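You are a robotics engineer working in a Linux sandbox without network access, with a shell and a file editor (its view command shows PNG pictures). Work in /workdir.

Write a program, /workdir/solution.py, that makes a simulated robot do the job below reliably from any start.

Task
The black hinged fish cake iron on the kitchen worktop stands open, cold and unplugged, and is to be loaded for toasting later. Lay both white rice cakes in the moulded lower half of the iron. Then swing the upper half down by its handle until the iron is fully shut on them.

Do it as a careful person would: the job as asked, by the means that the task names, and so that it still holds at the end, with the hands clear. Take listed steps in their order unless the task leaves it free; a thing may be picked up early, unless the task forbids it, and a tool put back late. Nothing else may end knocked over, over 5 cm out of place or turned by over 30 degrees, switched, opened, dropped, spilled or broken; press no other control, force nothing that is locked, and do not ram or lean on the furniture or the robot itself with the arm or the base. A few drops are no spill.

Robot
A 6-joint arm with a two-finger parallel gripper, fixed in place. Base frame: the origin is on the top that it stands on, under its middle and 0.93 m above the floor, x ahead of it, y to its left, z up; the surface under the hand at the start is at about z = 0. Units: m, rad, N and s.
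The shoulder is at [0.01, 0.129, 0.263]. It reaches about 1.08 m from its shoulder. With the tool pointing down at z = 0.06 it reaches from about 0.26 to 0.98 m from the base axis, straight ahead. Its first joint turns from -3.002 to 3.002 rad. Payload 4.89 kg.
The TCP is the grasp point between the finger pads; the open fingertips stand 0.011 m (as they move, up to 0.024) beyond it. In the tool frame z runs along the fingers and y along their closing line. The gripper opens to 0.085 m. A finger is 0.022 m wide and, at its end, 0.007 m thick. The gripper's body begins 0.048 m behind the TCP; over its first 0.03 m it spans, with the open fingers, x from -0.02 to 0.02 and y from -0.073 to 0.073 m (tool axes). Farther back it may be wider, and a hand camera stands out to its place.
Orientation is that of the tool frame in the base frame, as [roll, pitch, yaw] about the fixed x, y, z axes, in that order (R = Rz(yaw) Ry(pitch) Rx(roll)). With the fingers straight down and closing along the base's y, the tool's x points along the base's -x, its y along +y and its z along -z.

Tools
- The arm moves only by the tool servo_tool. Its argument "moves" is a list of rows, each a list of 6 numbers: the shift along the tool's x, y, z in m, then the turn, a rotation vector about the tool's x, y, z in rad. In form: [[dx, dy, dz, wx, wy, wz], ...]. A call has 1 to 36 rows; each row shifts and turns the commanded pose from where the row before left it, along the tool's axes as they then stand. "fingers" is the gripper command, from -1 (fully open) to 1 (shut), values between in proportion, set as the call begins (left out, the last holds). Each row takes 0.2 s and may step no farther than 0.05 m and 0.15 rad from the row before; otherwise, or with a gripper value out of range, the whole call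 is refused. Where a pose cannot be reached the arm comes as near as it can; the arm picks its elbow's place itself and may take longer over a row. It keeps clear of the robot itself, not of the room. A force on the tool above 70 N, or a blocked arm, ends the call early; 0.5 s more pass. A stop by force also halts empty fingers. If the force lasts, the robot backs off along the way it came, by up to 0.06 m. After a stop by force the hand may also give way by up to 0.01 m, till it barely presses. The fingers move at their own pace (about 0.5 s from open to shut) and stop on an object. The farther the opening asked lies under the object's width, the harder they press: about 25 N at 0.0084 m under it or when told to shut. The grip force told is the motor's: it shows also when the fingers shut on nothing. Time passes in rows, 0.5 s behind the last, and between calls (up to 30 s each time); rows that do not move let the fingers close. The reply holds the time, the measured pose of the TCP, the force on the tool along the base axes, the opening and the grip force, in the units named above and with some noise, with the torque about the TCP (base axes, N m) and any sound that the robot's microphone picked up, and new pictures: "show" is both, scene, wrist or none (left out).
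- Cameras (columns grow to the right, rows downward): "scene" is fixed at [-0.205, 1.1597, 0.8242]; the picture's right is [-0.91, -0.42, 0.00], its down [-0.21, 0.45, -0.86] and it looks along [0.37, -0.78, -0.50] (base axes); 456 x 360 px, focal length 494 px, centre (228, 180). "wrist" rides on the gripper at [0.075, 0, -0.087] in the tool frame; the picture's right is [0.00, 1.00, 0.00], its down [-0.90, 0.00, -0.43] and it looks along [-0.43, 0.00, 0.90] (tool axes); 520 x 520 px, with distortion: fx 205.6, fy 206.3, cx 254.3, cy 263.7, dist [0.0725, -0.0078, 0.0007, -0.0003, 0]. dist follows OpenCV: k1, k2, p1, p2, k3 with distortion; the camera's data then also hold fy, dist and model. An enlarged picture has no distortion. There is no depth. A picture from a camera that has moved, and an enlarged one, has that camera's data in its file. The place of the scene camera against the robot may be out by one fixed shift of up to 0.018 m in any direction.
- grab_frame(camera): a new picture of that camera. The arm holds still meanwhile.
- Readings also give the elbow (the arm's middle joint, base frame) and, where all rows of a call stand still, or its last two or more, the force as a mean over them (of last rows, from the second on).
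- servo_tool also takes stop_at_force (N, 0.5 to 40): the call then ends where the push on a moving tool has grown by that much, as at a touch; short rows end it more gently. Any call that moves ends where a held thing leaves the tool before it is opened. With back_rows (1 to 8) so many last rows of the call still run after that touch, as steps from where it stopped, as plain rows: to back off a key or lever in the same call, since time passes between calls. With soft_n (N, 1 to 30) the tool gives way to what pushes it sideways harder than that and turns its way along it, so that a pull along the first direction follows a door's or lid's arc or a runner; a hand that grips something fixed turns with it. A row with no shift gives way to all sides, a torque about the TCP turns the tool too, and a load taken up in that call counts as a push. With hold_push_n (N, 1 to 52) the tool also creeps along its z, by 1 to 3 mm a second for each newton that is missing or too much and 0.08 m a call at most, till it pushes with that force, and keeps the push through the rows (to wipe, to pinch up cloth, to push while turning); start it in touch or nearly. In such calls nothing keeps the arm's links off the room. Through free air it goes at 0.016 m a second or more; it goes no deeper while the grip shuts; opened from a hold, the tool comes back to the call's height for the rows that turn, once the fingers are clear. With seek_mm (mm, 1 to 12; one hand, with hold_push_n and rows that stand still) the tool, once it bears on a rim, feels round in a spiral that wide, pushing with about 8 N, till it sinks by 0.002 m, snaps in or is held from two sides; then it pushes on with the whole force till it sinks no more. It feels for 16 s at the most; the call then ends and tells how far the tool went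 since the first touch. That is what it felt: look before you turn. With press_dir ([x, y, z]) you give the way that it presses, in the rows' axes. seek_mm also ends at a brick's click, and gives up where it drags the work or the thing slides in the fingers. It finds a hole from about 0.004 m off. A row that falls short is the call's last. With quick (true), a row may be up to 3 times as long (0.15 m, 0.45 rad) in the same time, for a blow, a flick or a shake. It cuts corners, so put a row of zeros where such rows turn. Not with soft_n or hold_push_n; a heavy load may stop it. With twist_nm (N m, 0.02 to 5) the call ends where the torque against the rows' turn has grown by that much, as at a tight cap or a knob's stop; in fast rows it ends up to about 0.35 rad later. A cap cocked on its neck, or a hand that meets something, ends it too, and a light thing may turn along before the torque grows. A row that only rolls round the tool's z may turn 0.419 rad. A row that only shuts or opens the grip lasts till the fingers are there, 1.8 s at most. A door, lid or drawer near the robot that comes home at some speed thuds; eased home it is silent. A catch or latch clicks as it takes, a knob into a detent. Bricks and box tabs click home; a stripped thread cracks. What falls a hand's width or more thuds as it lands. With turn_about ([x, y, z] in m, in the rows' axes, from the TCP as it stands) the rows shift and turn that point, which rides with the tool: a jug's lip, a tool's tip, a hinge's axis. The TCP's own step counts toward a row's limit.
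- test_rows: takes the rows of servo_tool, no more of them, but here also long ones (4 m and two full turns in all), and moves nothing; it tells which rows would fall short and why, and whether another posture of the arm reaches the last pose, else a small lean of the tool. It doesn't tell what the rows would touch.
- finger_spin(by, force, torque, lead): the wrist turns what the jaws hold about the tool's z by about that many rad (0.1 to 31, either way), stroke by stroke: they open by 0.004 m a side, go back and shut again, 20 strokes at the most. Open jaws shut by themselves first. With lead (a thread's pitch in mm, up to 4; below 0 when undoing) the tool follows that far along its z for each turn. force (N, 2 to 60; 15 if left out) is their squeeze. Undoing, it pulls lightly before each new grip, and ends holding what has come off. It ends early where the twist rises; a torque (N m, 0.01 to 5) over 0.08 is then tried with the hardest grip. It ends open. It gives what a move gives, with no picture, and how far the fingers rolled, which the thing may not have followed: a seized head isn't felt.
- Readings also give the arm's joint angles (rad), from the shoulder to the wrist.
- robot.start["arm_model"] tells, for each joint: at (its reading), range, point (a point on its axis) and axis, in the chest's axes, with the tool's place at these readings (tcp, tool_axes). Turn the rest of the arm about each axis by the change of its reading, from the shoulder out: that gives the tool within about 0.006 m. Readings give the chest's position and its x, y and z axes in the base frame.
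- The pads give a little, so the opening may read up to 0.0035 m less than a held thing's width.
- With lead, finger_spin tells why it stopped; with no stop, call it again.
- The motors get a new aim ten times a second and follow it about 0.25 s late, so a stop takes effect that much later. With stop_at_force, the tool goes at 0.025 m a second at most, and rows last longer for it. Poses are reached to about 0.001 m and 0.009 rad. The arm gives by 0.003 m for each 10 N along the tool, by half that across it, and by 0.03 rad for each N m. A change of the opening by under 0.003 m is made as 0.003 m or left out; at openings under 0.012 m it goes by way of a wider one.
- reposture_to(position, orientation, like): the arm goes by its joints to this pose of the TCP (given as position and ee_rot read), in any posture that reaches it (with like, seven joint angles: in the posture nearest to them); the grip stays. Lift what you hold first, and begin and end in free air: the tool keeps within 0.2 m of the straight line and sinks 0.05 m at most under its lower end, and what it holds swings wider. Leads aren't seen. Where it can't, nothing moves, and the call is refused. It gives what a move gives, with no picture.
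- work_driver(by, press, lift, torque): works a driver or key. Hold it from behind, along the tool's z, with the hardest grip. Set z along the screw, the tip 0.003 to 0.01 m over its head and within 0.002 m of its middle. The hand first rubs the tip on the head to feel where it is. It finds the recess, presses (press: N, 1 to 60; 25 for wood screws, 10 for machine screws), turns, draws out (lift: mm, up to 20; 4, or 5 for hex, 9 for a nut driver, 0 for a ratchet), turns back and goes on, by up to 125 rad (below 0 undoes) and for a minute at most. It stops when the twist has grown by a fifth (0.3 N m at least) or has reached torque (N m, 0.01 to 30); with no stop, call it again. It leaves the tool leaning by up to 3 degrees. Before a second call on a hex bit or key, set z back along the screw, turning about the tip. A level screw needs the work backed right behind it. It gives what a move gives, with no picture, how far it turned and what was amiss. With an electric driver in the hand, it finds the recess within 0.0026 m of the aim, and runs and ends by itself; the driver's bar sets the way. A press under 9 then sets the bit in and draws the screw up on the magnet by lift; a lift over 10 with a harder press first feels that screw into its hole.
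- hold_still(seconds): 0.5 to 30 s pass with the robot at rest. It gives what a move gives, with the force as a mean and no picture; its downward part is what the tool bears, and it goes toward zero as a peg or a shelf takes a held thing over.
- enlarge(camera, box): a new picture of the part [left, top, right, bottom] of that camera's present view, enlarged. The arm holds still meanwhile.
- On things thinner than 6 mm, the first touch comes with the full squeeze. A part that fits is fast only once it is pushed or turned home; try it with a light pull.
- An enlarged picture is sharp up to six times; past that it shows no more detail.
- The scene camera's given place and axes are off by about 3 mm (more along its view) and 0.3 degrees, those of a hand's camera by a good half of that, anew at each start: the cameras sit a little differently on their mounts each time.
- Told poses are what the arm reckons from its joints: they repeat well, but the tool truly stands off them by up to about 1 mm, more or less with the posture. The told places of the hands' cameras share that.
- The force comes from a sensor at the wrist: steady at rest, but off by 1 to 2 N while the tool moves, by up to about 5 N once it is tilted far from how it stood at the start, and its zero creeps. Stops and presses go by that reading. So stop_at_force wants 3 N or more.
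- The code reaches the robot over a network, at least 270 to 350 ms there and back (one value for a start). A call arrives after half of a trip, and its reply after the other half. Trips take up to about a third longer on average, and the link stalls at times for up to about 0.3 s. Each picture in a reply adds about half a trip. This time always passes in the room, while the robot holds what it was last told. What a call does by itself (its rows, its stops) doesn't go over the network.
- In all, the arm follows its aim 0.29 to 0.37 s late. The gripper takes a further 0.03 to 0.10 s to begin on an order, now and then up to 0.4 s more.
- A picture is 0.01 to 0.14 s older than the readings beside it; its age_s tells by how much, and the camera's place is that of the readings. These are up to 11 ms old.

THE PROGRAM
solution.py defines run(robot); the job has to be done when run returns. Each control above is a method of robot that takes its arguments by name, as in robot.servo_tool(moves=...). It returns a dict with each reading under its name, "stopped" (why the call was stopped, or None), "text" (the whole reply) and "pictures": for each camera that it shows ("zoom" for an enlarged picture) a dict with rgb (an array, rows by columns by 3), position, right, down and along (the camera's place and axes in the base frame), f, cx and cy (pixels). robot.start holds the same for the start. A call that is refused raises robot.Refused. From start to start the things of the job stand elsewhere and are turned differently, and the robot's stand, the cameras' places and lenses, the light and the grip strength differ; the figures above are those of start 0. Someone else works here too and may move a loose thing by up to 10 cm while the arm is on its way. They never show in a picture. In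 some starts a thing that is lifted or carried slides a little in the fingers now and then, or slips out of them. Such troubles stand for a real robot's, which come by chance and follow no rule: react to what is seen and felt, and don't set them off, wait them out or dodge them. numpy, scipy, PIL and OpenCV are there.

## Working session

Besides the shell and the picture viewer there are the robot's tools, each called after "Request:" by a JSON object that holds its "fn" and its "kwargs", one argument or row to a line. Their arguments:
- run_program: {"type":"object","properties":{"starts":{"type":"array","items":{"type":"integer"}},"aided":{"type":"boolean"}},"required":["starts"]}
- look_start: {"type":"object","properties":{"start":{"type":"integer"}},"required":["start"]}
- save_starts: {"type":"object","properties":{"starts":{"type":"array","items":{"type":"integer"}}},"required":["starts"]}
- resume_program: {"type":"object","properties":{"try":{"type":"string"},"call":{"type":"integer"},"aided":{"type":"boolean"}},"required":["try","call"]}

Start 0 reads:
clock: 0.0
position: [0.3058, 0.2397, 0.4695]
ee_rot: [-3.14, 0.004, -3.141]
wrist_force: [0.0, 0.0, 0.0]
moment: [0.0, 0.0, 0.0]
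width: 0.0853
grip_force: 0.1
joint angles: [0.374, -0.415, 0.0, 1.834, 1.421, 1.573, 0.374]
elbow: [-0.102, -0.056, 0.652]
chest position: [-0.0, -0.0, 0.263]
chest axes: [[1.0, 0.0, 0.0], [0.0, 1.0, 0.0], [0.0, 0.0, 1.0]]
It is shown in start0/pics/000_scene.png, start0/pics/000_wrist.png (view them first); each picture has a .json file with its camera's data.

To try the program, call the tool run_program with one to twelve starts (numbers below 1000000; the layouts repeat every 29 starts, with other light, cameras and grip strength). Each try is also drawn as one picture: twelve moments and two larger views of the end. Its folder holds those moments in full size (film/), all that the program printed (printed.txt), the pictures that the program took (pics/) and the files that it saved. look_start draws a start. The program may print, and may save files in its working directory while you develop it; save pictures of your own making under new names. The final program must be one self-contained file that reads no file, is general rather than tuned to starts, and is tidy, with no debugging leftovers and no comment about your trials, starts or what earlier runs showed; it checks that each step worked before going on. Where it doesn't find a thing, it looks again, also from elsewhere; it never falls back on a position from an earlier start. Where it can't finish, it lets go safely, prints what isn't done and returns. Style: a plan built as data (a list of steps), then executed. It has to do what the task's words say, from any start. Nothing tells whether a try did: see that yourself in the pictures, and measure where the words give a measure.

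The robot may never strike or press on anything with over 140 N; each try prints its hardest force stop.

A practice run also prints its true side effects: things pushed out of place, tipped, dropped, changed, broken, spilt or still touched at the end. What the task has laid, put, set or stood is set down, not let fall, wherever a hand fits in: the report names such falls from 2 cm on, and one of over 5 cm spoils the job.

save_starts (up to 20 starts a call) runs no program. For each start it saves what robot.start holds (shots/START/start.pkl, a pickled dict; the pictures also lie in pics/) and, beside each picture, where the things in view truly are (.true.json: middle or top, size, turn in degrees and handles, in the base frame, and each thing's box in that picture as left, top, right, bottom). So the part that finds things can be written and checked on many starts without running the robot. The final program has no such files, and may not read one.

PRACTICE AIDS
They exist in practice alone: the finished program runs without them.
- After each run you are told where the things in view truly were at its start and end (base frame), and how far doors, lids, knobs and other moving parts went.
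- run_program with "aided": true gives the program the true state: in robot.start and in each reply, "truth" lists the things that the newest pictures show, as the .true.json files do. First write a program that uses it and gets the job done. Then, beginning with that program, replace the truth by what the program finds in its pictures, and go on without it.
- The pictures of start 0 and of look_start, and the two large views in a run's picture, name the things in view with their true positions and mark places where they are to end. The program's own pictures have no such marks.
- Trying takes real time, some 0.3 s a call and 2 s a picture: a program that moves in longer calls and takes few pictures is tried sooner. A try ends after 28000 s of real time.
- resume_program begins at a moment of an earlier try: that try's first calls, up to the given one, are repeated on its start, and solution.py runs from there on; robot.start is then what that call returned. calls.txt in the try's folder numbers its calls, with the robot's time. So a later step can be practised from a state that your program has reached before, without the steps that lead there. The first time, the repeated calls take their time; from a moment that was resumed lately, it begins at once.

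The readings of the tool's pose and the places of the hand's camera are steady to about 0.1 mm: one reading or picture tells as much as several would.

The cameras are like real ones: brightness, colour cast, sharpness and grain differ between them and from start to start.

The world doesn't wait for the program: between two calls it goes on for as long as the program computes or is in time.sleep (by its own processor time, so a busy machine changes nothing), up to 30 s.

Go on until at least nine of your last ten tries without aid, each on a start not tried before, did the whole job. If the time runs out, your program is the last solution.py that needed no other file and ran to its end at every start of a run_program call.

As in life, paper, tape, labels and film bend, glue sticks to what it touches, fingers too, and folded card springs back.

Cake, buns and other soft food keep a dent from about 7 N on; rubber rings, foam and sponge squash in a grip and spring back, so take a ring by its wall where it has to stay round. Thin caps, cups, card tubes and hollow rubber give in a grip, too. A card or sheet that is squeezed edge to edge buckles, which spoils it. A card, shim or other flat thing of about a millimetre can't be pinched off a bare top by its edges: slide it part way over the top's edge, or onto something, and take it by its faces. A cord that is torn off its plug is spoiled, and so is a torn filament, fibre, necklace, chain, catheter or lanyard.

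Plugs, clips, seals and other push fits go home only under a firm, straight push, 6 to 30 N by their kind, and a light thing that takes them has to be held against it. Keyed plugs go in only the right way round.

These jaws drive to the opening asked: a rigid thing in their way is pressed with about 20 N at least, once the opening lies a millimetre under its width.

```bash
cd /workdir; ls -laR . | head -50; cat start0/pics/*.json
```

```text
.:
total 16
drwxr-xr-x  4 agent agent 4096 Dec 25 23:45 .
drwxr-xr-x 22 root  root  4096 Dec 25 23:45 ..
drwxr-xr-x  2 agent agent 4096 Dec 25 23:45 pics
drwxr-xr-x  3 agent agent 4096 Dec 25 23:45 start0

./pics:
total 8
drwxr-xr-x 2 agent agent 4096 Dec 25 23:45 .
drwxr-xr-x 4 agent agent 4096 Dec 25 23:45 ..

./start0:
total 12
drwxr-xr-x 3 agent agent 4096 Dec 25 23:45 .
drwxr-xr-x 4 agent agent 4096 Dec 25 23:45 ..
drwxr-xr-x 2 agent agent 4096 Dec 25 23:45 pics

./start0/pics:
total 628
drwxr-xr-x 2 agent agent   4096 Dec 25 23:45 .
drwxr-xr-x 3 agent agent   4096 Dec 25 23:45 ..
-rw-r--r-- 1 agent agent    197 Jan  1  1970 000_scene.json
-rw-r--r-- 1 agent agent 273112 Jan  1  1970 000_scene.png
-rw-r--r-- 1 agent agent    276 Jan  1  1970 000_wrist.json
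-rw-r--r-- 1 agent agent 351796 Jan  1  1970 000_wrist.png
{"position": [-0.205, 1.1597, 0.8242], "right": [-0.9057, -0.424, 0.0], "down": [-0.2127, 0.4544, -0.865], "along": [0.3668, -0.7834, -0.5017], "f": 494.5, "cx": 228.0, "cy": 180.0, "age_s": 0.053}{"position": [0.2304, 0.2396, 0.5558], "right": [-0.0003, 1.0, -0.0014], "down": [0.9014, 0.0009, 0.4331], "along": [0.4331, -0.0011, -0.9014], "f": 205.6, "cx": 254.3, "cy": 263.7, "fy": 206.3, "dist": [0.0725, -0.0078, 0.0007, -0.0003, 0], "model": "radial", "age_s": 0.036}
```

View /workdir/start0/pics/000_scene.png

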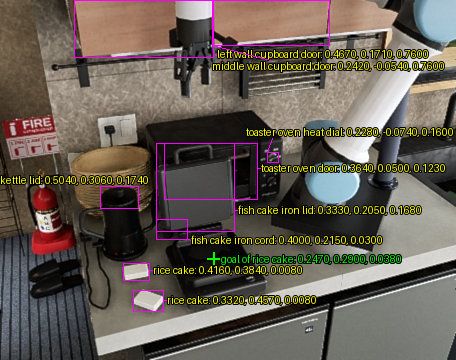

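View /workdir/start0/pics/000_wrist.png

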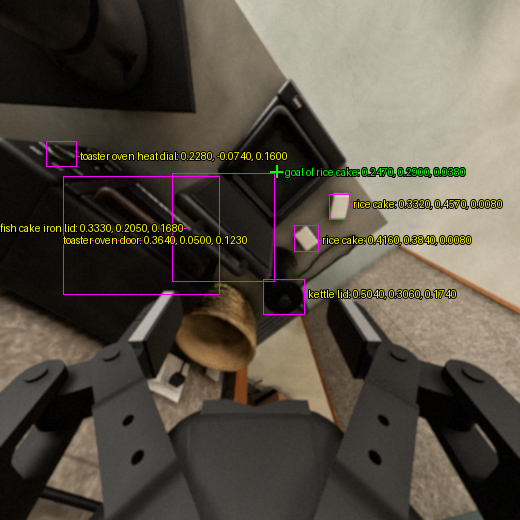

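Request:
{"fn": "save_starts", "kwargs": {
  "starts": [0,1,2,3,4,5,6,7,8,9,10,11,12,13,14,15,16,17,18,19]
}}

```text
shots/0: start.pkl, pics/000_scene.true.json, pics/000_wrist.true.json
shots/1: start.pkl, pics/000_scene.true.json, pics/000_wrist.true.json
shots/2: start.pkl, pics/000_scene.true.json, pics/000_wrist.true.json
shots/3: start.pkl, pics/000_scene.true.json, pics/000_wrist.true.json
shots/4: start.pkl, pics/000_scene.true.json, pics/000_wrist.true.json
shots/5: start.pkl, pics/000_scene.true.json, pics/000_wrist.true.json
shots/6: start.pkl, pics/000_scene.true.json, pics/000_wrist.true.json
shots/7: start.pkl, pics/000_scene.true.json, pics/000_wrist.true.json
shots/8: start.pkl, pics/000_scene.true.json, pics/000_wrist.true.json
shots/9: start.pkl, pics/000_scene.true.json, pics/000_wrist.true.json
shots/10: start.pkl, pics/000_scene.true.json, pics/000_wrist.true.json
shots/11: start.pkl, pics/000_scene.true.json, pics/000_wrist.true.json
shots/12: start.pkl, pics/000_scene.true.json, pics/000_wrist.true.json
shots/13: start.pkl, pics/000_scene.true.json, pics/000_wrist.true.json
shots/14: start.pkl, pics/000_scene.true.json, pics/000_wrist.true.json
shots/15: start.pkl, pics/000_scene.true.json, pics/000_wrist.true.json
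shots/16: start.pkl, pics/000_scene.true.json, pics/000_wrist.true.json
shots/17: start.pkl, pics/000_scene.true.json, pics/000_wrist.true.json
shots/18: start.pkl, pics/000_scene.true.json, pics/000_wrist.true.json
shots/19: start.pkl, pics/000_scene.true.json, pics/000_wrist.true.json
```

```bash
cd /workdir; ls -R shots | head -40; cat shots/0/pics/*.true.json; nproc; free -g; python3 -c "import cv2,scipy,numpy,sys;print(cv2.__version__,scipy.__version__,numpy.__version__,sys.version)"; pip list 2>/dev/null
```

```text
shots:
0
1
10
11
12
13
14
15
16
17
18
19
2
3
4
5
6
7
8
9

shots/0:
pics
start.pkl

shots/0/pics:
000_scene.json
000_scene.png
000_scene.true.json
000_wrist.json
000_wrist.png
000_wrist.true.json

shots/1:
pics
start.pkl

shots/1/pics:
000_scene.json
{"time_s": 0.0, "things": [{"name": "rice cake", "centre": [0.332, 0.457, 0.008], "size": [0.06, 0.04, 0.016], "yaw": 180.0, "tilt": 0, "foot_top_z": [0.0, 0.016], "box": [133, 290, 163, 311]}, {"name": "fish cake iron", "top": [0.247, 0.29, 0.038], "size": [0.14, 0.14], "yaw": -135.0}, {"name": "rice cake", "centre": [0.416, 0.384, 0.008], "size": [0.06, 0.04, 0.016], "yaw": 41.0, "tilt": 0, "foot_top_z": [0.0, 0.016], "box": [123, 263, 149, 280]}, {"name": "fish cake iron lid", "centre": [0.333, 0.205, 0.168], "handles": [[0.35, 0.187, 0.285]], "moves": "turns", "axis": [0.71, 0.71, 0.0], "pivot": [0.315, 0.223, 0.07], "now": 100.0, "shut_open": [0.0, 100.0], "box": [156, 143, 234, 231]}, {"name": "left wall cupboard door", "centre": [0.467, 0.171, 0.76], "handles": [[0.39, 0.094, 0.521]], "moves": "turns", "axis": [0.0, 0.0, -1.0], "pivot": [0.572, 0.288, -0.93], "now": 0.0, "shut_open": [0.0, 92.0], "box": [74, 0, 213, 57]}, {"name": "kettle lid", "centre": [0.504, 0.306, 0.174], "size": [0.094, 0.094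, 0.027], "yaw": -135.0, "tilt": 0, "foot_top_z": [0.161, 0.188], "box": [100, 186, 138, 208]}, {"name": "toaster oven door", "centre": [0.364, 0.05, 0.123], "handles": [[0.341, 0.072, 0.195]], "moves": "turns", "axis": [-0.71, -0.71, 0.0], "pivot": [0.334, 0.021, 0.036], "now": -0.0, "shut_open": [0.0, 88.0], "box": [164, 143, 257, 199]}, {"name": "middle wall cupboard door", "centre": [0.242, -0.054, 0.76], "handles": [[0.165, -0.131, 0.521]], "moves": "turns", "axis": [0.0, 0.0, -1.0], "pivot": [0.347, 0.063, -0.93], "now": 0.0, "shut_open": [0.0, 92.0], "box": [212, 0, 329, 45]}, {"name": "toaster oven heat dial", "centre": [0.228, -0.074, 0.16], "handles": [[0.224, -0.07, 0.16]], "moves": "turns", "axis": [0.71, -0.71, 0.0], "pivot": [0.234, -0.08, 0.16], "now": 0.0, "shut_open": [0.0, 210.0], "box": [267, 152, 278, 162]}, {"name": "fish cake iron cord", "centre": [0.4, 0.215, 0.03], "corners": [[0.44, 0.21, 0.051], [0.414, 0.267, 0.049], [0.322, 0.216, 0.02], [0.367, 0.181, 0.01]], "top_z": 0.059, "box": [156, 219, 187, 239]}]}{"time_s": 0.0, "things": [{"name": "rice cake", "centre": [0.332, 0.457, 0.008], "size": [0.06, 0.04, 0.016], "yaw": 180.0, "tilt": 0, "foot_top_z": [0.0, 0.016], "box": [329, 194, 349, 219]}, {"name": "fish cake iron", "top": [0.247, 0.29, 0.038], "size": [0.14, 0.14], "yaw": -135.0}, {"name": "rice cake", "centre": [0.416, 0.384, 0.008], "size": [0.06, 0.04, 0.016], "yaw": 41.0, "tilt": 0, "foot_top_z": [0.0, 0.016], "box": [294, 225, 318, 251]}, {"name": "fish cake iron lid", "centre": [0.333, 0.205, 0.168], "handles": [[0.35, 0.187, 0.285]], "moves": "turns", "axis": [0.71, 0.71, 0.0], "pivot": [0.315, 0.223, 0.07], "now": 100.0, "shut_open": [0.0, 100.0], "box": [172, 173, 274, 281]}, {"name": "left wall cupboard door", "centre": [0.467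, 0.171, 0.76], "handles": [[0.39, 0.094, 0.521]], "moves": "turns", "axis": [0.0, 0.0, -1.0], "pivot": [0.572, 0.288, -0.93], "now": 0.0, "shut_open": [0.0, 92.0]}, {"name": "kettle lid", "centre": [0.504, 0.306, 0.174], "size": [0.094, 0.094, 0.027], "yaw": -135.0, "tilt": 0, "foot_top_z": [0.161, 0.188], "box": [263, 279, 304, 314]}, {"name": "toaster oven door", "centre": [0.364, 0.05, 0.123], "handles": [[0.341, 0.072, 0.195]], "moves": "turns", "axis": [-0.71, -0.71, 0.0], "pivot": [0.334, 0.021, 0.036], "now": -0.0, "shut_open": [0.0, 88.0], "box": [63, 176, 219, 294]}, {"name": "middle wall cupboard door", "centre": [0.242, -0.054, 0.76], "handles": [[0.165, -0.131, 0.521]], "moves": "turns", "axis": [0.0, 0.0, -1.0], "pivot": [0.347, 0.063, -0.93], "now": 0.0, "shut_open": [0.0, 92.0]}, {"name": "toaster oven heat dial", "centre": [0.228, -0.074, 0.16], "handles": [[0.224, -0.07, 0.16]], "moves": "turns", "axis": [0.71, -0.71, 0.0], "pivot": [0.234, -0.08, 0.16], "now": 0.0, "shut_open": [0.0, 210.0], "box": [46, 141, 76, 166]}, {"name": "fish cake iron cord", "centre": [0.4, 0.215, 0.03], "corners": [[0.44, 0.21, 0.051], [0.414, 0.267, 0.049], [0.322, 0.216, 0.02], [0.367, 0.181, 0.01]], "top_z": 0.059}]}2
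               total        used        free      shared  buff/cache   available
Mem:               3           0           3           0           0           3
Swap:              0           0           0
4.12.0 1.16.1 2.3.5 3.13.15 (main, Aug  5 2026, 12:25:43) [GCC 15.3.0]
```

Request:
{"fn": "save_starts", "kwargs": {
  "starts": [20,21,22,23,24,25,26,27,28]
}}

```text
shots/20: start.pkl, pics/000_scene.true.json, pics/000_wrist.true.json
shots/21: start.pkl, pics/000_scene.true.json, pics/000_wrist.true.json
shots/22: start.pkl, pics/000_scene.true.json, pics/000_wrist.true.json
shots/23: start.pkl, pics/000_scene.true.json, pics/000_wrist.true.json
shots/24: start.pkl, pics/000_scene.true.json, pics/000_wrist.true.json
shots/25: start.pkl, pics/000_scene.true.json, pics/000_wrist.true.json
shots/26: start.pkl, pics/000_scene.true.json, pics/000_wrist.true.json
shots/27: start.pkl, pics/000_scene.true.json, pics/000_wrist.true.json
shots/28: start.pkl, pics/000_scene.true.json, pics/000_wrist.true.json
```

```bash
cd /workdir; cat > summ.py <<'E'
import pickle,json,numpy as np,sys,os
np.set_printoptions(precision=3,suppress=True,linewidth=200)
s=pickle.load(open('shots/0/start.pkl','rb'))
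for k,v in s.items():
    if k!='pictures': print(k,':',v)
print({k:{a:(b if a!='rgb' else b.shape) for a,b in v.items()} for k,v in s['pictures'].items()})
for i in sorted(map(int,os.listdir('shots'))):
    s=pickle.load(open(f'shots/{i}/start.pkl','rb'))
    T={}
    for c in('scene','wrist'):
        for t in json.load(open(f'shots/{i}/pics/000_{c}.true.json'))['things']:
            T[(t['name'],str(t.get('centre')))]=t
    print('---',i,np.array(s['position']),np.array(s['ee_rot']),'cam',np.array(s['pictures']['scene']['position']),s['pictures']['scene']['rgb'].shape)
    for (n,_),t in T.items():
        if n.startswith('rice') : print('   ',n,t['centre'],t['size'],t['yaw'])
        elif n=='fish cake iron': print('   ',t)
        elif n=='fish cake iron lid': print('   ',{k:v for k,v in t.items() if k not in('box','moves','name')})
    print('    others',[n for (n,_) in T if not n.startswith('rice') and not n.startswith('fish')])
E
python3 summ.py
```

```text
stopped : None
text : clock: 0.0
position: [0.3058, 0.2397, 0.4695]
ee_rot: [-3.14, 0.004, -3.141]
wrist_force: [0.0, 0.0, 0.0]
moment: [0.0, 0.0, 0.0]
width: 0.0853
grip_force: 0.1
joint angles: [0.374, -0.415, 0.0, 1.834, 1.421, 1.573, 0.374]
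elbow: [-0.102, -0.056, 0.652]
chest position: [-0.0, -0.0, 0.263]
chest axes: [[1.0, 0.0, 0.0], [0.0, 1.0, 0.0], [0.0, 0.0, 1.0]]
clock : 0.0
position : [0.3058, 0.2397, 0.4695]
ee_rot : [-3.14, 0.004, -3.141]
wrist_force : [0.0, 0.0, 0.0]
moment : [0.0, 0.0, 0.0]
width : 0.0853
grip_force : 0.1
joint angles : [0.374, -0.415, 0.0, 1.834, 1.421, 1.573, 0.374]
elbow : [-0.102, -0.056, 0.652]
chest position : [-0.0, -0.0, 0.263]
chest axes : [[1.0, 0.0, 0.0], [0.0, 1.0, 0.0], [0.0, 0.0, 1.0]]
arm_model : {'at': [0.37402, -0.41591, 0.0, 1.83417, 1.4207, 1.57289, 0.37367], 'range': [[-2.96706, 2.96706], [-1.65806, 1.95477], [0.0, 0.0], [0.03491, 2.86234], [-1.15192, 4.76475], [-2.96706, 2.96706], [-3.05433, 3.05433]], 'point': [[0.06, 0.0, 0.0], [0.0096, 0.1285, 0.0], [0.0096, 0.1285, 0.0], [-0.1024, -0.0562, 0.3888], [0.2583, 0.0854, 0.4484], [0.2119, 0.2036, 0.4484], [0.3053, 0.24, 0.3486]], 'axis': [[0.0, 0.0, 1.0], [-0.3654, 0.9308, 0.0], [0.0, 0.0, 0.0], [-0.3654, 0.9308, 0.0], [0.3654, -0.9308, 0.0], [-0.9308, -0.3654, -0.0024], [0.0031, -0.0011, -1.0]], 'slides': [False, False, False, False, False, False, False], 'tcp': [0.3057, 0.2398, 0.2066], 'tool_axes': [[-1.0, -0.0004, -0.0031], [-0.0004, 1.0, -0.0011], [0.0031, -0.0011, -1.0]]}
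{'scene': {'position': array([-0.205,  1.16 ,  0.824]), 'right': array([-0.906, -0.424,  0.   ]), 'down': array([-0.213,  0.454, -0.865]), 'along': array([ 0.367, -0.783, -0.502]), 'f': 494.5, 'cx': 228.0, 'cy': 180.0, 'age_s': 0.053, 'rgb': (360, 456, 3)}, 'wrist': {'position': array([0.23 , 0.24 , 0.556]), 'right': array([-0.   ,  1.   , -0.001]), 'down': array([0.901, 0.001, 0.433]), 'along': array([ 0.433, -0.001, -0.901]), 'f': 205.6, 'cx': 254.3, 'cy': 263.7, 'fy': 206.3, 'dist': array([ 0.072, -0.008,  0.001, -0.   ,  0.   ]), 'model': 'radial', 'age_s': 0.036, 'rgb': (520, 520, 3)}}
--- 0 [0.306 0.24  0.469] [-3.14   0.004 -3.141] cam [-0.205  1.16   0.824] (360, 456, 3)
    rice cake [0.332, 0.457, 0.008] [0.06, 0.04, 0.016] 180.0
    {'name': 'fish cake iron', 'top': [0.247, 0.29, 0.038], 'size': [0.14, 0.14], 'yaw': -135.0}
    rice cake [0.416, 0.384, 0.008] [0.06, 0.04, 0.016] 41.0
    {'centre': [0.333, 0.205, 0.168], 'handles': [[0.35, 0.187, 0.285]], 'axis': [0.71, 0.71, 0.0], 'pivot': [0.315, 0.223, 0.07], 'now': 100.0, 'shut_open': [0.0, 100.0]}
    others ['left wall cupboard door', 'kettle lid', 'toaster oven door', 'middle wall cupboard door', 'toaster oven heat dial']
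--- 1 [0.189 0.435 0.505] [ 3.141  0.    -3.139] cam [-0.463  0.8    0.985] (360, 456, 3)
    rice cake [0.304, 0.445, 0.008] [0.06, 0.04, 0.016] -135.0
    {'name': 'fish cake iron', 'top': [0.247, 0.29, 0.038], 'size': [0.14, 0.14], 'yaw': -135.0}
    rice cake [0.39, 0.404, 0.008] [0.06, 0.04, 0.016] -95.0
    {'centre': [0.333, 0.205, 0.168], 'handles': [[0.35, 0.187, 0.285]], 'axis': [0.71, 0.71, 0.0], 'pivot': [0.315, 0.223, 0.07], 'now': 100.0, 'shut_open': [0.0, 100.0]}
    others []
--- 2 [0.087 0.423 0.426] [-3.14  0.   -3.14] cam [-0.054  0.832  0.809] (360, 456, 3)
    rice cake [0.317, 0.509, 0.008] [0.06, 0.04, 0.016] 12.0
    {'name': 'fish cake iron', 'top': [0.247, 0.29, 0.038], 'size': [0.14, 0.14], 'yaw': -135.0}
    rice cake [0.415, 0.407, 0.008] [0.06, 0.04, 0.016] -58.0
    {'centre': [0.333, 0.205, 0.168], 'handles': [[0.35, 0.187, 0.285]], 'axis': [0.71, 0.71, 0.0], 'pivot': [0.315, 0.223, 0.07], 'now': 100.0, 'shut_open': [0.0, 100.0]}
    {'name': 'fish cake iron', 'centre': [0.24, 0.297, 0.035], 'size': [0.2, 0.23, 0.07], 'yaw': -135.0, 'tilt': 0, 'foot_top_z': [0.0, 0.07], 'box': [147, 201, 261, 310]}
    others []
--- 3 [-0.043  0.485  0.446] [ 3.141  0.    -3.141] cam [-0.504  0.419  0.758] (360, 456, 3)
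    rice cake [0.326, 0.46, 0.008] [0.06, 0.04, 0.016] 173.0
    {'name': 'fish cake iron', 'top': [0.247, 0.29, 0.038], 'size': [0.14, 0.14], 'yaw': -135.0}
    rice cake [0.388, 0.384, 0.008] [0.06, 0.04, 0.016] -28.0
    {'centre': [0.333, 0.205, 0.168], 'handles': [[0.35, 0.187, 0.285]], 'axis': [0.71, 0.71, 0.0], 'pivot': [0.315, 0.223, 0.07], 'now': 100.0, 'shut_open': [0.0, 100.0]}
    others []
--- 4 [0.327 0.258 0.371] [ 3.142  0.    -3.14 ] cam [0.104 0.89  0.834] (360, 456, 3)
    rice cake [0.37, 0.419, 0.008] [0.06, 0.04, 0.016] -155.0
    {'name': 'fish cake iron', 'top': [0.247, 0.29, 0.038], 'size': [0.14, 0.14], 'yaw': -135.0}
    rice cake [0.382, 0.547, 0.008] [0.06, 0.04, 0.016] 67.0
    {'centre': [0.333, 0.205, 0.168], 'handles': [[0.35, 0.187, 0.285]], 'axis': [0.71, 0.71, 0.0], 'pivot': [0.315, 0.223, 0.07], 'now': 100.0, 'shut_open': [0.0, 100.0]}
    {'name': 'fish cake iron', 'centre': [0.24, 0.297, 0.035], 'size': [0.2, 0.23, 0.07], 'yaw': -135.0, 'tilt': 0, 'foot_top_z': [0.0, 0.07], 'box': [197, 31, 367, 232]}
    others ['kettle lid', 'toaster oven door', 'electric kettle', 'toaster oven heat dial', 'kettle base', 'left wall cupboard door', 'electric kettle switch', 'kettle base cord']
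--- 5 [0.327 0.259 0.371] [-3.14  0.   -3.14] cam [0.278 0.996 0.712] (360, 456, 3)
    rice cake [0.355, 0.539, 0.008] [0.06, 0.04, 0.016] 21.0
    {'name': 'fish cake iron', 'top': [0.247, 0.29, 0.038], 'size': [0.14, 0.14], 'yaw': -135.0}
    rice cake [0.38, 0.429, 0.008] [0.06, 0.04, 0.016] 131.0
    {'centre': [0.333, 0.205, 0.168], 'handles': [[0.35, 0.187, 0.285]], 'axis': [0.71, 0.71, 0.0], 'pivot': [0.315, 0.223, 0.07], 'now': 100.0, 'shut_open': [0.0, 100.0]}
    {'name': 'fish cake iron', 'centre': [0.24, 0.297, 0.035], 'size': [0.2, 0.23, 0.07], 'yaw': -135.0, 'tilt': 0, 'foot_top_z': [0.0, 0.07], 'box': [196, 31, 366, 232]}
    others ['kettle lid', 'toaster oven door', 'electric kettle', 'toaster oven heat dial', 'kettle base', 'left wall cupboard door', 'electric kettle switch', 'kettle base cord']
--- 6 [0.241 0.465 0.448] [ 3.142  0.    -3.142] cam [-0.164  0.603  0.893] (360, 456, 3)
    rice cake [0.409, 0.38, 0.008] [0.06, 0.04, 0.016] 150.0
    {'name': 'fish cake iron', 'top': [0.247, 0.29, 0.038], 'size': [0.14, 0.14], 'yaw': -135.0}
    rice cake [0.327, 0.523, 0.008] [0.06, 0.04, 0.016] 42.0
    {'centre': [0.333, 0.205, 0.168], 'handles': [[0.35, 0.187, 0.285]], 'axis': [0.71, 0.71, 0.0], 'pivot': [0.315, 0.223, 0.07], 'now': 100.0, 'shut_open': [0.0, 100.0]}
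    others ['kettle lid']
--- 7 [0.276 0.482 0.464] [-3.142  0.     3.141] cam [-0.314  0.654  0.704] (360, 456, 3)
    rice cake [0.332, 0.426, 0.008] [0.06, 0.04, 0.016] -93.0
    {'name': 'fish cake iron', 'top': [0.247, 0.29, 0.038], 'size': [0.14, 0.14], 'yaw': -135.0}
    rice cake [0.353, 0.516, 0.008] [0.06, 0.04, 0.016] -135.0
    {'centre': [0.333, 0.205, 0.168], 'handles': [[0.35, 0.187, 0.285]], 'axis': [0.71, 0.71, 0.0], 'pivot': [0.315, 0.223, 0.07], 'now': 100.0, 'shut_open': [0.0, 100.0]}
    others ['kettle lid']
--- 8 [-0.027  0.499  0.512] [ 3.14  0.   -3.14] cam [-0.622  0.352  1.161] (360, 456, 3)
    rice cake [0.364, 0.393, 0.008] [0.06, 0.04, 0.016] -33.0
    {'name': 'fish cake iron', 'top': [0.247, 0.29, 0.038], 'size': [0.14, 0.14], 'yaw': -135.0}
    rice cake [0.375, 0.547, 0.008] [0.06, 0.04, 0.016] 165.0
    {'centre': [0.333, 0.205, 0.168], 'handles': [[0.35, 0.187, 0.285]], 'axis': [0.71, 0.71, 0.0], 'pivot': [0.315, 0.223, 0.07], 'now': 100.0, 'shut_open': [0.0, 100.0]}
    others []
--- 9 [0.242 0.411 0.433] [-3.142  0.    -3.141] cam [-0.076  0.895  0.705] (360, 456, 3)
    rice cake [0.334, 0.409, 0.008] [0.06, 0.04, 0.016] 131.0
    {'name': 'fish cake iron', 'top': [0.247, 0.29, 0.038], 'size': [0.14, 0.14], 'yaw': -135.0}
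    rice cake [0.359, 0.529, 0.008] [0.06, 0.04, 0.016] 150.0
    {'centre': [0.333, 0.205, 0.168], 'handles': [[0.35, 0.187, 0.285]], 'axis': [0.71, 0.71, 0.0], 'pivot': [0.315, 0.223, 0.07], 'now': 100.0, 'shut_open': [0.0, 100.0]}
    {'name': 'fish cake iron', 'centre': [0.24, 0.297, 0.035], 'size': [0.2, 0.23, 0.07], 'yaw': -135.0, 'tilt': 0, 'foot_top_z': [0.0, 0.07], 'box': [139, 117, 271, 258]}
    others ['kettle lid']
--- 10 [0.314 0.306 0.419] [ 3.141  0.    -3.141] cam [-0.264  0.582  0.781] (360, 456, 3)
    rice cake [0.368, 0.401, 0.008] [0.06, 0.04, 0.016] -166.0
    {'name': 'fish cake iron', 'top': [0.247, 0.29, 0.038], 'size': [0.14, 0.14], 'yaw': -135.0}
    rice cake [0.306, 0.453, 0.008] [0.06, 0.04, 0.016] 28.0
    {'centre': [0.333, 0.205, 0.168], 'handles': [[0.35, 0.187, 0.285]], 'axis': [0.71, 0.71, 0.0], 'pivot': [0.315, 0.223, 0.07], 'now': 100.0, 'shut_open': [0.0, 100.0]}
    {'name': 'fish cake iron', 'centre': [0.24, 0.297, 0.035], 'size': [0.2, 0.23, 0.07], 'yaw': -135.0, 'tilt': 0, 'foot_top_z': [0.0, 0.07], 'box': [177, 64, 324, 232]}
    others ['kettle lid', 'toaster oven door', 'left wall cupboard door', 'electric kettle']
--- 11 [0.065 0.556 0.42 ] [-3.142  0.    -3.142] cam [-0.423  0.46   0.821] (360, 456, 3)
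    rice cake [0.387, 0.363, 0.008] [0.06, 0.04, 0.016] -142.0
    {'name': 'fish cake iron', 'top': [0.247, 0.29, 0.038], 'size': [0.14, 0.14], 'yaw': -135.0}
    rice cake [0.293, 0.456, 0.008] [0.06, 0.04, 0.016] 160.0
    {'centre': [0.333, 0.205, 0.168], 'handles': [[0.35, 0.187, 0.285]], 'axis': [0.71, 0.71, 0.0], 'pivot': [0.315, 0.223, 0.07], 'now': 100.0, 'shut_open': [0.0, 100.0]}
    others []
--- 12 [0.182 0.522 0.43 ] [-3.141  0.     3.141] cam [-0.173  0.879  0.657] (360, 456, 3)
    rice cake [0.405, 0.398, 0.008] [0.06, 0.04, 0.016] -83.0
    {'name': 'fish cake iron', 'top': [0.247, 0.29, 0.038], 'size': [0.14, 0.14], 'yaw': -135.0}
    rice cake [0.308, 0.443, 0.008] [0.06, 0.04, 0.016] -2.0
    {'centre': [0.333, 0.205, 0.168], 'handles': [[0.35, 0.187, 0.285]], 'axis': [0.71, 0.71, 0.0], 'pivot': [0.315, 0.223, 0.07], 'now': 100.0, 'shut_open': [0.0, 100.0]}
    others []
--- 13 [-0.025  0.455  0.426] [ 3.14   0.    -3.141] cam [0.307 1.242 1.025] (360, 456, 3)
    rice cake [0.371, 0.433, 0.008] [0.06, 0.04, 0.016] 37.0
    {'name': 'fish cake iron', 'top': [0.247, 0.29, 0.038], 'size': [0.14, 0.14], 'yaw': -135.0}
    rice cake [0.318, 0.503, 0.008] [0.06, 0.04, 0.016] 4.0
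    {'centre': [0.333, 0.205, 0.168], 'handles': [[0.35, 0.187, 0.285]], 'axis': [0.71, 0.71, 0.0], 'pivot': [0.315, 0.223, 0.07], 'now': 100.0, 'shut_open': [0.0, 100.0]}
    others []
--- 14 [0.238 0.507 0.455] [-3.141 -0.002 -3.142] cam [-0.319  0.484  0.826] (360, 456, 3)
    rice cake [0.335, 0.421, 0.008] [0.06, 0.04, 0.016] -175.0
    {'name': 'fish cake iron', 'top': [0.247, 0.29, 0.038], 'size': [0.14, 0.14], 'yaw': -135.0}
    rice cake [0.375, 0.549, 0.008] [0.06, 0.04, 0.016] -45.0
    {'centre': [0.333, 0.205, 0.168], 'handles': [[0.35, 0.187, 0.285]], 'axis': [0.71, 0.71, 0.0], 'pivot': [0.315, 0.223, 0.07], 'now': 100.0, 'shut_open': [0.0, 100.0]}
    others ['kettle lid']
--- 15 [0.361 0.308 0.449] [3.141 0.    3.142] cam [-0.13   0.583  0.906] (360, 456, 3)
    rice cake [0.367, 0.419, 0.008] [0.06, 0.04, 0.016] -127.0
    {'name': 'fish cake iron', 'top': [0.247, 0.29, 0.038], 'size': [0.14, 0.14], 'yaw': -135.0}
    rice cake [0.32, 0.481, 0.008] [0.06, 0.04, 0.016] 72.0
    {'centre': [0.333, 0.205, 0.168], 'handles': [[0.35, 0.187, 0.285]], 'axis': [0.71, 0.71, 0.0], 'pivot': [0.315, 0.223, 0.07], 'now': 100.0, 'shut_open': [0.0, 100.0]}
    {'name': 'fish cake iron', 'centre': [0.24, 0.297, 0.035], 'size': [0.2, 0.23, 0.07], 'yaw': -135.0, 'tilt': 0, 'foot_top_z': [0.0, 0.07], 'box': [177, 30, 325, 210]}
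    others ['kettle lid', 'left wall cupboard door', 'electric kettle', 'toaster oven door']
--- 16 [0.331 0.489 0.439] [ 3.142  0.    -3.142] cam [-0.054  0.859  0.786] (360, 456, 3)
    rice cake [0.317, 0.507, 0.008] [0.06, 0.04, 0.016] -46.0
    {'name': 'fish cake iron', 'top': [0.247, 0.29, 0.038], 'size': [0.14, 0.14], 'yaw': -135.0}
    rice cake [0.372, 0.549, 0.008] [0.06, 0.04, 0.016] -125.0
    {'centre': [0.333, 0.205, 0.168], 'handles': [[0.35, 0.187, 0.285]], 'axis': [0.71, 0.71, 0.0], 'pivot': [0.315, 0.223, 0.07], 'now': 100.0, 'shut_open': [0.0, 100.0]}
    others ['kettle lid']
--- 17 [0.245 0.414 0.449] [-3.14  -0.002  3.141] cam [-0.296  1.041  0.977] (360, 456, 3)
    rice cake [0.329, 0.409, 0.008] [0.06, 0.04, 0.016] 127.0
    {'name': 'fish cake iron', 'top': [0.247, 0.29, 0.038], 'size': [0.14, 0.14], 'yaw': -135.0}
    rice cake [0.381, 0.541, 0.008] [0.06, 0.04, 0.016] 138.0
    {'centre': [0.333, 0.205, 0.168], 'handles': [[0.35, 0.187, 0.285]], 'axis': [0.71, 0.71, 0.0], 'pivot': [0.315, 0.223, 0.07], 'now': 100.0, 'shut_open': [0.0, 100.0]}
    {'name': 'fish cake iron', 'centre': [0.24, 0.297, 0.035], 'size': [0.2, 0.23, 0.07], 'yaw': -135.0, 'tilt': 0, 'foot_top_z': [0.0, 0.07], 'box': [140, 116, 268, 254]}
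    others ['kettle lid']
--- 18 [0.232 0.414 0.494] [3.14  0.    3.142] cam [-0.331  0.474  0.806] (360, 456, 3)
    rice cake [0.325, 0.516, 0.008] [0.06, 0.04, 0.016] -57.0
    {'name': 'fish cake iron', 'top': [0.247, 0.29, 0.038], 'size': [0.14, 0.14], 'yaw': -135.0}
    rice cake [0.362, 0.427, 0.008] [0.06, 0.04, 0.016] -137.0
    {'centre': [0.333, 0.205, 0.168], 'handles': [[0.35, 0.187, 0.285]], 'axis': [0.71, 0.71, 0.0], 'pivot': [0.315, 0.223, 0.07], 'now': 100.0, 'shut_open': [0.0, 100.0]}
    others ['left wall cupboard door', 'kettle lid']
--- 19 [0.235 0.415 0.512] [ 3.141  0.    -3.141] cam [-0.238  0.403  0.903] (360, 456, 3)
    rice cake [0.305, 0.489, 0.008] [0.06, 0.04, 0.016] 119.0
    {'name': 'fish cake iron', 'top': [0.247, 0.29, 0.038], 'size': [0.14, 0.14], 'yaw': -135.0}
    rice cake [0.37, 0.405, 0.008] [0.06, 0.04, 0.016] 176.0
    {'centre': [0.333, 0.205, 0.168], 'handles': [[0.35, 0.187, 0.285]], 'axis': [0.71, 0.71, 0.0], 'pivot': [0.315, 0.223, 0.07], 'now': 100.0, 'shut_open': [0.0, 100.0]}
    others ['left wall cupboard door']
--- 20 [0.326 0.261 0.371] [-3.142  0.     3.141] cam [-0.176  0.747  0.817] (360, 456, 3)
    rice cake [0.331, 0.409, 0.008] [0.06, 0.04, 0.016] 111.0
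    {'name': 'fish cake iron', 'top': [0.247, 0.29, 0.038], 'size': [0.14, 0.14], 'yaw': -135.0}
    rice cake [0.373, 0.556, 0.008] [0.06, 0.04, 0.016] -10.0
    {'centre': [0.333, 0.205, 0.168], 'handles': [[0.35, 0.187, 0.285]], 'axis': [0.71, 0.71, 0.0], 'pivot': [0.315, 0.223, 0.07], 'now': 100.0, 'shut_open': [0.0, 100.0]}
    {'name': 'fish cake iron', 'centre': [0.24, 0.297, 0.035], 'size': [0.2, 0.23, 0.07], 'yaw': -135.0, 'tilt': 0, 'foot_top_z': [0.0, 0.07], 'box': [192, 30, 366, 232]}
    others ['kettle lid', 'toaster oven door', 'electric kettle', 'toaster oven heat dial', 'kettle base', 'left wall cupboard door', 'electric kettle switch', 'kettle base cord']
--- 21 [0.316 0.484 0.371] [-3.142  0.    -3.141] cam [0.094 0.777 0.903] (360, 456, 3)
    rice cake [0.348, 0.519, 0.008] [0.06, 0.04, 0.016] 32.0
    {'name': 'fish cake iron', 'top': [0.247, 0.29, 0.038], 'size': [0.14, 0.14], 'yaw': -135.0}
    rice cake [0.375, 0.383, 0.008] [0.06, 0.04, 0.016] -80.0
    {'centre': [0.333, 0.205, 0.168], 'handles': [[0.35, 0.187, 0.285]], 'axis': [0.71, 0.71, 0.0], 'pivot': [0.315, 0.223, 0.07], 'now': 100.0, 'shut_open': [0.0, 100.0]}
    {'name': 'fish cake iron', 'centre': [0.24, 0.297, 0.035], 'size': [0.2, 0.23, 0.07], 'yaw': -135.0, 'tilt': 0, 'foot_top_z': [0.0, 0.07], 'box': [63, 39, 235, 239]}
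    others ['kettle lid', 'electric kettle', 'kettle base cord', 'electric kettle switch', 'kettle base']
--- 22 [0.328 0.258 0.37 ] [-3.14  -0.002  3.142] cam [0.001 0.976 0.668] (360, 456, 3)
    rice cake [0.366, 0.403, 0.008] [0.06, 0.04, 0.016] -86.0
    {'name': 'fish cake iron', 'top': [0.247, 0.29, 0.038], 'size': [0.14, 0.14], 'yaw': -135.0}
    rice cake [0.366, 0.555, 0.008] [0.06, 0.04, 0.016] 39.0
    {'centre': [0.333, 0.205, 0.168], 'handles': [[0.35, 0.187, 0.285]], 'axis': [0.71, 0.71, 0.0], 'pivot': [0.315, 0.223, 0.07], 'now': 100.0, 'shut_open': [0.0, 100.0]}
    {'name': 'fish cake iron', 'centre': [0.24, 0.297, 0.035], 'size': [0.2, 0.23, 0.07], 'yaw': -135.0, 'tilt': 0, 'foot_top_z': [0.0, 0.07], 'box': [195, 37, 365, 234]}
    others ['kettle lid', 'toaster oven door', 'electric kettle', 'toaster oven heat dial', 'kettle base', 'left wall cupboard door', 'electric kettle switch', 'kettle base cord']
--- 23 [0.324 0.265 0.371] [3.142 0.    3.14 ] cam [-0.026  0.67   0.953] (360, 456, 3)
    rice cake [0.304, 0.445, 0.008] [0.06, 0.04, 0.016] -135.0
    {'name': 'fish cake iron', 'top': [0.247, 0.29, 0.038], 'size': [0.14, 0.14], 'yaw': -135.0}
    rice cake [0.36, 0.545, 0.008] [0.06, 0.04, 0.016] 107.0
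    {'centre': [0.333, 0.205, 0.168], 'handles': [[0.35, 0.187, 0.285]], 'axis': [0.71, 0.71, 0.0], 'pivot': [0.315, 0.223, 0.07], 'now': 100.0, 'shut_open': [0.0, 100.0]}
    {'name': 'fish cake iron', 'centre': [0.24, 0.297, 0.035], 'size': [0.2, 0.23, 0.07], 'yaw': -135.0, 'tilt': 0, 'foot_top_z': [0.0, 0.07], 'box': [193, 36, 361, 234]}
    others ['kettle lid', 'toaster oven door', 'electric kettle', 'kettle base', 'toaster oven heat dial', 'electric kettle switch', 'left wall cupboard door', 'kettle base cord']
--- 24 [0.325 0.262 0.372] [-3.141  0.002  3.142] cam [0.111 0.73  0.944] (360, 456, 3)
    rice cake [0.342, 0.427, 0.008] [0.06, 0.04, 0.016] -131.0
    {'name': 'fish cake iron', 'top': [0.247, 0.29, 0.038], 'size': [0.14, 0.14], 'yaw': -135.0}
    rice cake [0.327, 0.519, 0.008] [0.06, 0.04, 0.016] -162.0
    {'centre': [0.333, 0.205, 0.168], 'handles': [[0.35, 0.187, 0.285]], 'axis': [0.71, 0.71, 0.0], 'pivot': [0.315, 0.223, 0.07], 'now': 100.0, 'shut_open': [0.0, 100.0]}
    {'name': 'fish cake iron', 'centre': [0.24, 0.297, 0.035], 'size': [0.2, 0.23, 0.07], 'yaw': -135.0, 'tilt': 0, 'foot_top_z': [0.0, 0.07], 'box': [193, 30, 366, 233]}
    others ['kettle lid', 'toaster oven door', 'electric kettle', 'toaster oven heat dial', 'kettle base', 'electric kettle switch', 'left wall cupboard door', 'kettle base cord']
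--- 25 [0.327 0.258 0.371] [ 3.142  0.    -3.14 ] cam [-0.05   1.113  1.025] (360, 456, 3)
    rice cake [0.37, 0.415, 0.008] [0.06, 0.04, 0.016] 59.0
    {'name': 'fish cake iron', 'top': [0.247, 0.29, 0.038], 'size': [0.14, 0.14], 'yaw': -135.0}
    rice cake [0.354, 0.516, 0.008] [0.06, 0.04, 0.016] -135.0
    {'centre': [0.333, 0.205, 0.168], 'handles': [[0.35, 0.187, 0.285]], 'axis': [0.71, 0.71, 0.0], 'pivot': [0.315, 0.223, 0.07], 'now': 100.0, 'shut_open': [0.0, 100.0]}
    {'name': 'fish cake iron', 'centre': [0.24, 0.297, 0.035], 'size': [0.2, 0.23, 0.07], 'yaw': -135.0, 'tilt': 0, 'foot_top_z': [0.0, 0.07], 'box': [194, 31, 365, 232]}
    others ['kettle lid', 'toaster oven door', 'electric kettle', 'toaster oven heat dial', 'kettle base', 'left wall cupboard door', 'electric kettle switch', 'kettle base cord']
--- 26 [0.231 0.394 0.468] [3.141 0.    3.142] cam [-0.247  0.402  0.895] (360, 456, 3)
    rice cake [0.369, 0.403, 0.008] [0.06, 0.04, 0.016] -7.0
    {'name': 'fish cake iron', 'top': [0.247, 0.29, 0.038], 'size': [0.14, 0.14], 'yaw': -135.0}
    rice cake [0.301, 0.48, 0.008] [0.06, 0.04, 0.016] -82.0
    {'centre': [0.333, 0.205, 0.168], 'handles': [[0.35, 0.187, 0.285]], 'axis': [0.71, 0.71, 0.0], 'pivot': [0.315, 0.223, 0.07], 'now': 100.0, 'shut_open': [0.0, 100.0]}
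    others ['kettle lid', 'left wall cupboard door']
--- 27 [0.359 0.31  0.416] [-3.141  0.     3.141] cam [0.159 0.996 0.704] (360, 456, 3)
    rice cake [0.312, 0.441, 0.008] [0.06, 0.04, 0.016] 52.0
    {'name': 'fish cake iron', 'top': [0.247, 0.29, 0.038], 'size': [0.14, 0.14], 'yaw': -135.0}
    rice cake [0.373, 0.552, 0.008] [0.06, 0.04, 0.016] 142.0
    {'centre': [0.333, 0.205, 0.168], 'handles': [[0.35, 0.187, 0.285]], 'axis': [0.71, 0.71, 0.0], 'pivot': [0.315, 0.223, 0.07], 'now': 100.0, 'shut_open': [0.0, 100.0]}
    {'name': 'fish cake iron', 'centre': [0.24, 0.297, 0.035], 'size': [0.2, 0.23, 0.07], 'yaw': -135.0, 'tilt': 0, 'foot_top_z': [0.0, 0.07], 'box': [171, 21, 328, 213]}
    others ['kettle lid', 'electric kettle', 'left wall cupboard door', 'toaster oven door', 'kettle base', 'electric kettle switch']
--- 28 [0.417 0.387 0.442] [-3.138 -0.002 -3.138] cam [-0.052  0.653  0.916] (360, 456, 3)
    rice cake [0.327, 0.502, 0.008] [0.06, 0.04, 0.016] 139.0
    {'name': 'fish cake iron', 'top': [0.247, 0.29, 0.038], 'size': [0.14, 0.14], 'yaw': -135.0}
    rice cake [0.371, 0.415, 0.008] [0.06, 0.04, 0.016] -145.0
    {'centre': [0.333, 0.205, 0.168], 'handles': [[0.35, 0.187, 0.285]], 'axis': [0.71, 0.71, 0.0], 'pivot': [0.315, 0.223, 0.07], 'now': 100.0, 'shut_open': [0.0, 100.0]}
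    others ['kettle lid', 'left wall cupboard door', 'electric kettle', 'electric kettle switch', 'kettle base cord']
```

```bash
cd /workdir; mkdir -p my; cat > mont.py <<'E'
import pickle,numpy as np,cv2
for cam,n,cols in(('scene',12,4),('wrist',12,4)):
  for p,ids in enumerate((range(0,12),range(12,24))):
    ims=[]
    for i in ids:
        s=pickle.load(open(f'shots/{i}/start.pkl','rb'))
        im=s['pictures'][cam]['rgb'][:,:,::-1].copy()
        cv2.putText(im,str(i),(5,20),0,0.7,(0,255,255),2)
        ims.append(im)
    cv2.imwrite(f'my/m_{cam}{p}.png',np.vstack([np.hstack(ims[k:k+cols]) for k in range(0,n,cols)]))
E
python3 mont.py
```

```text
(no output)
```

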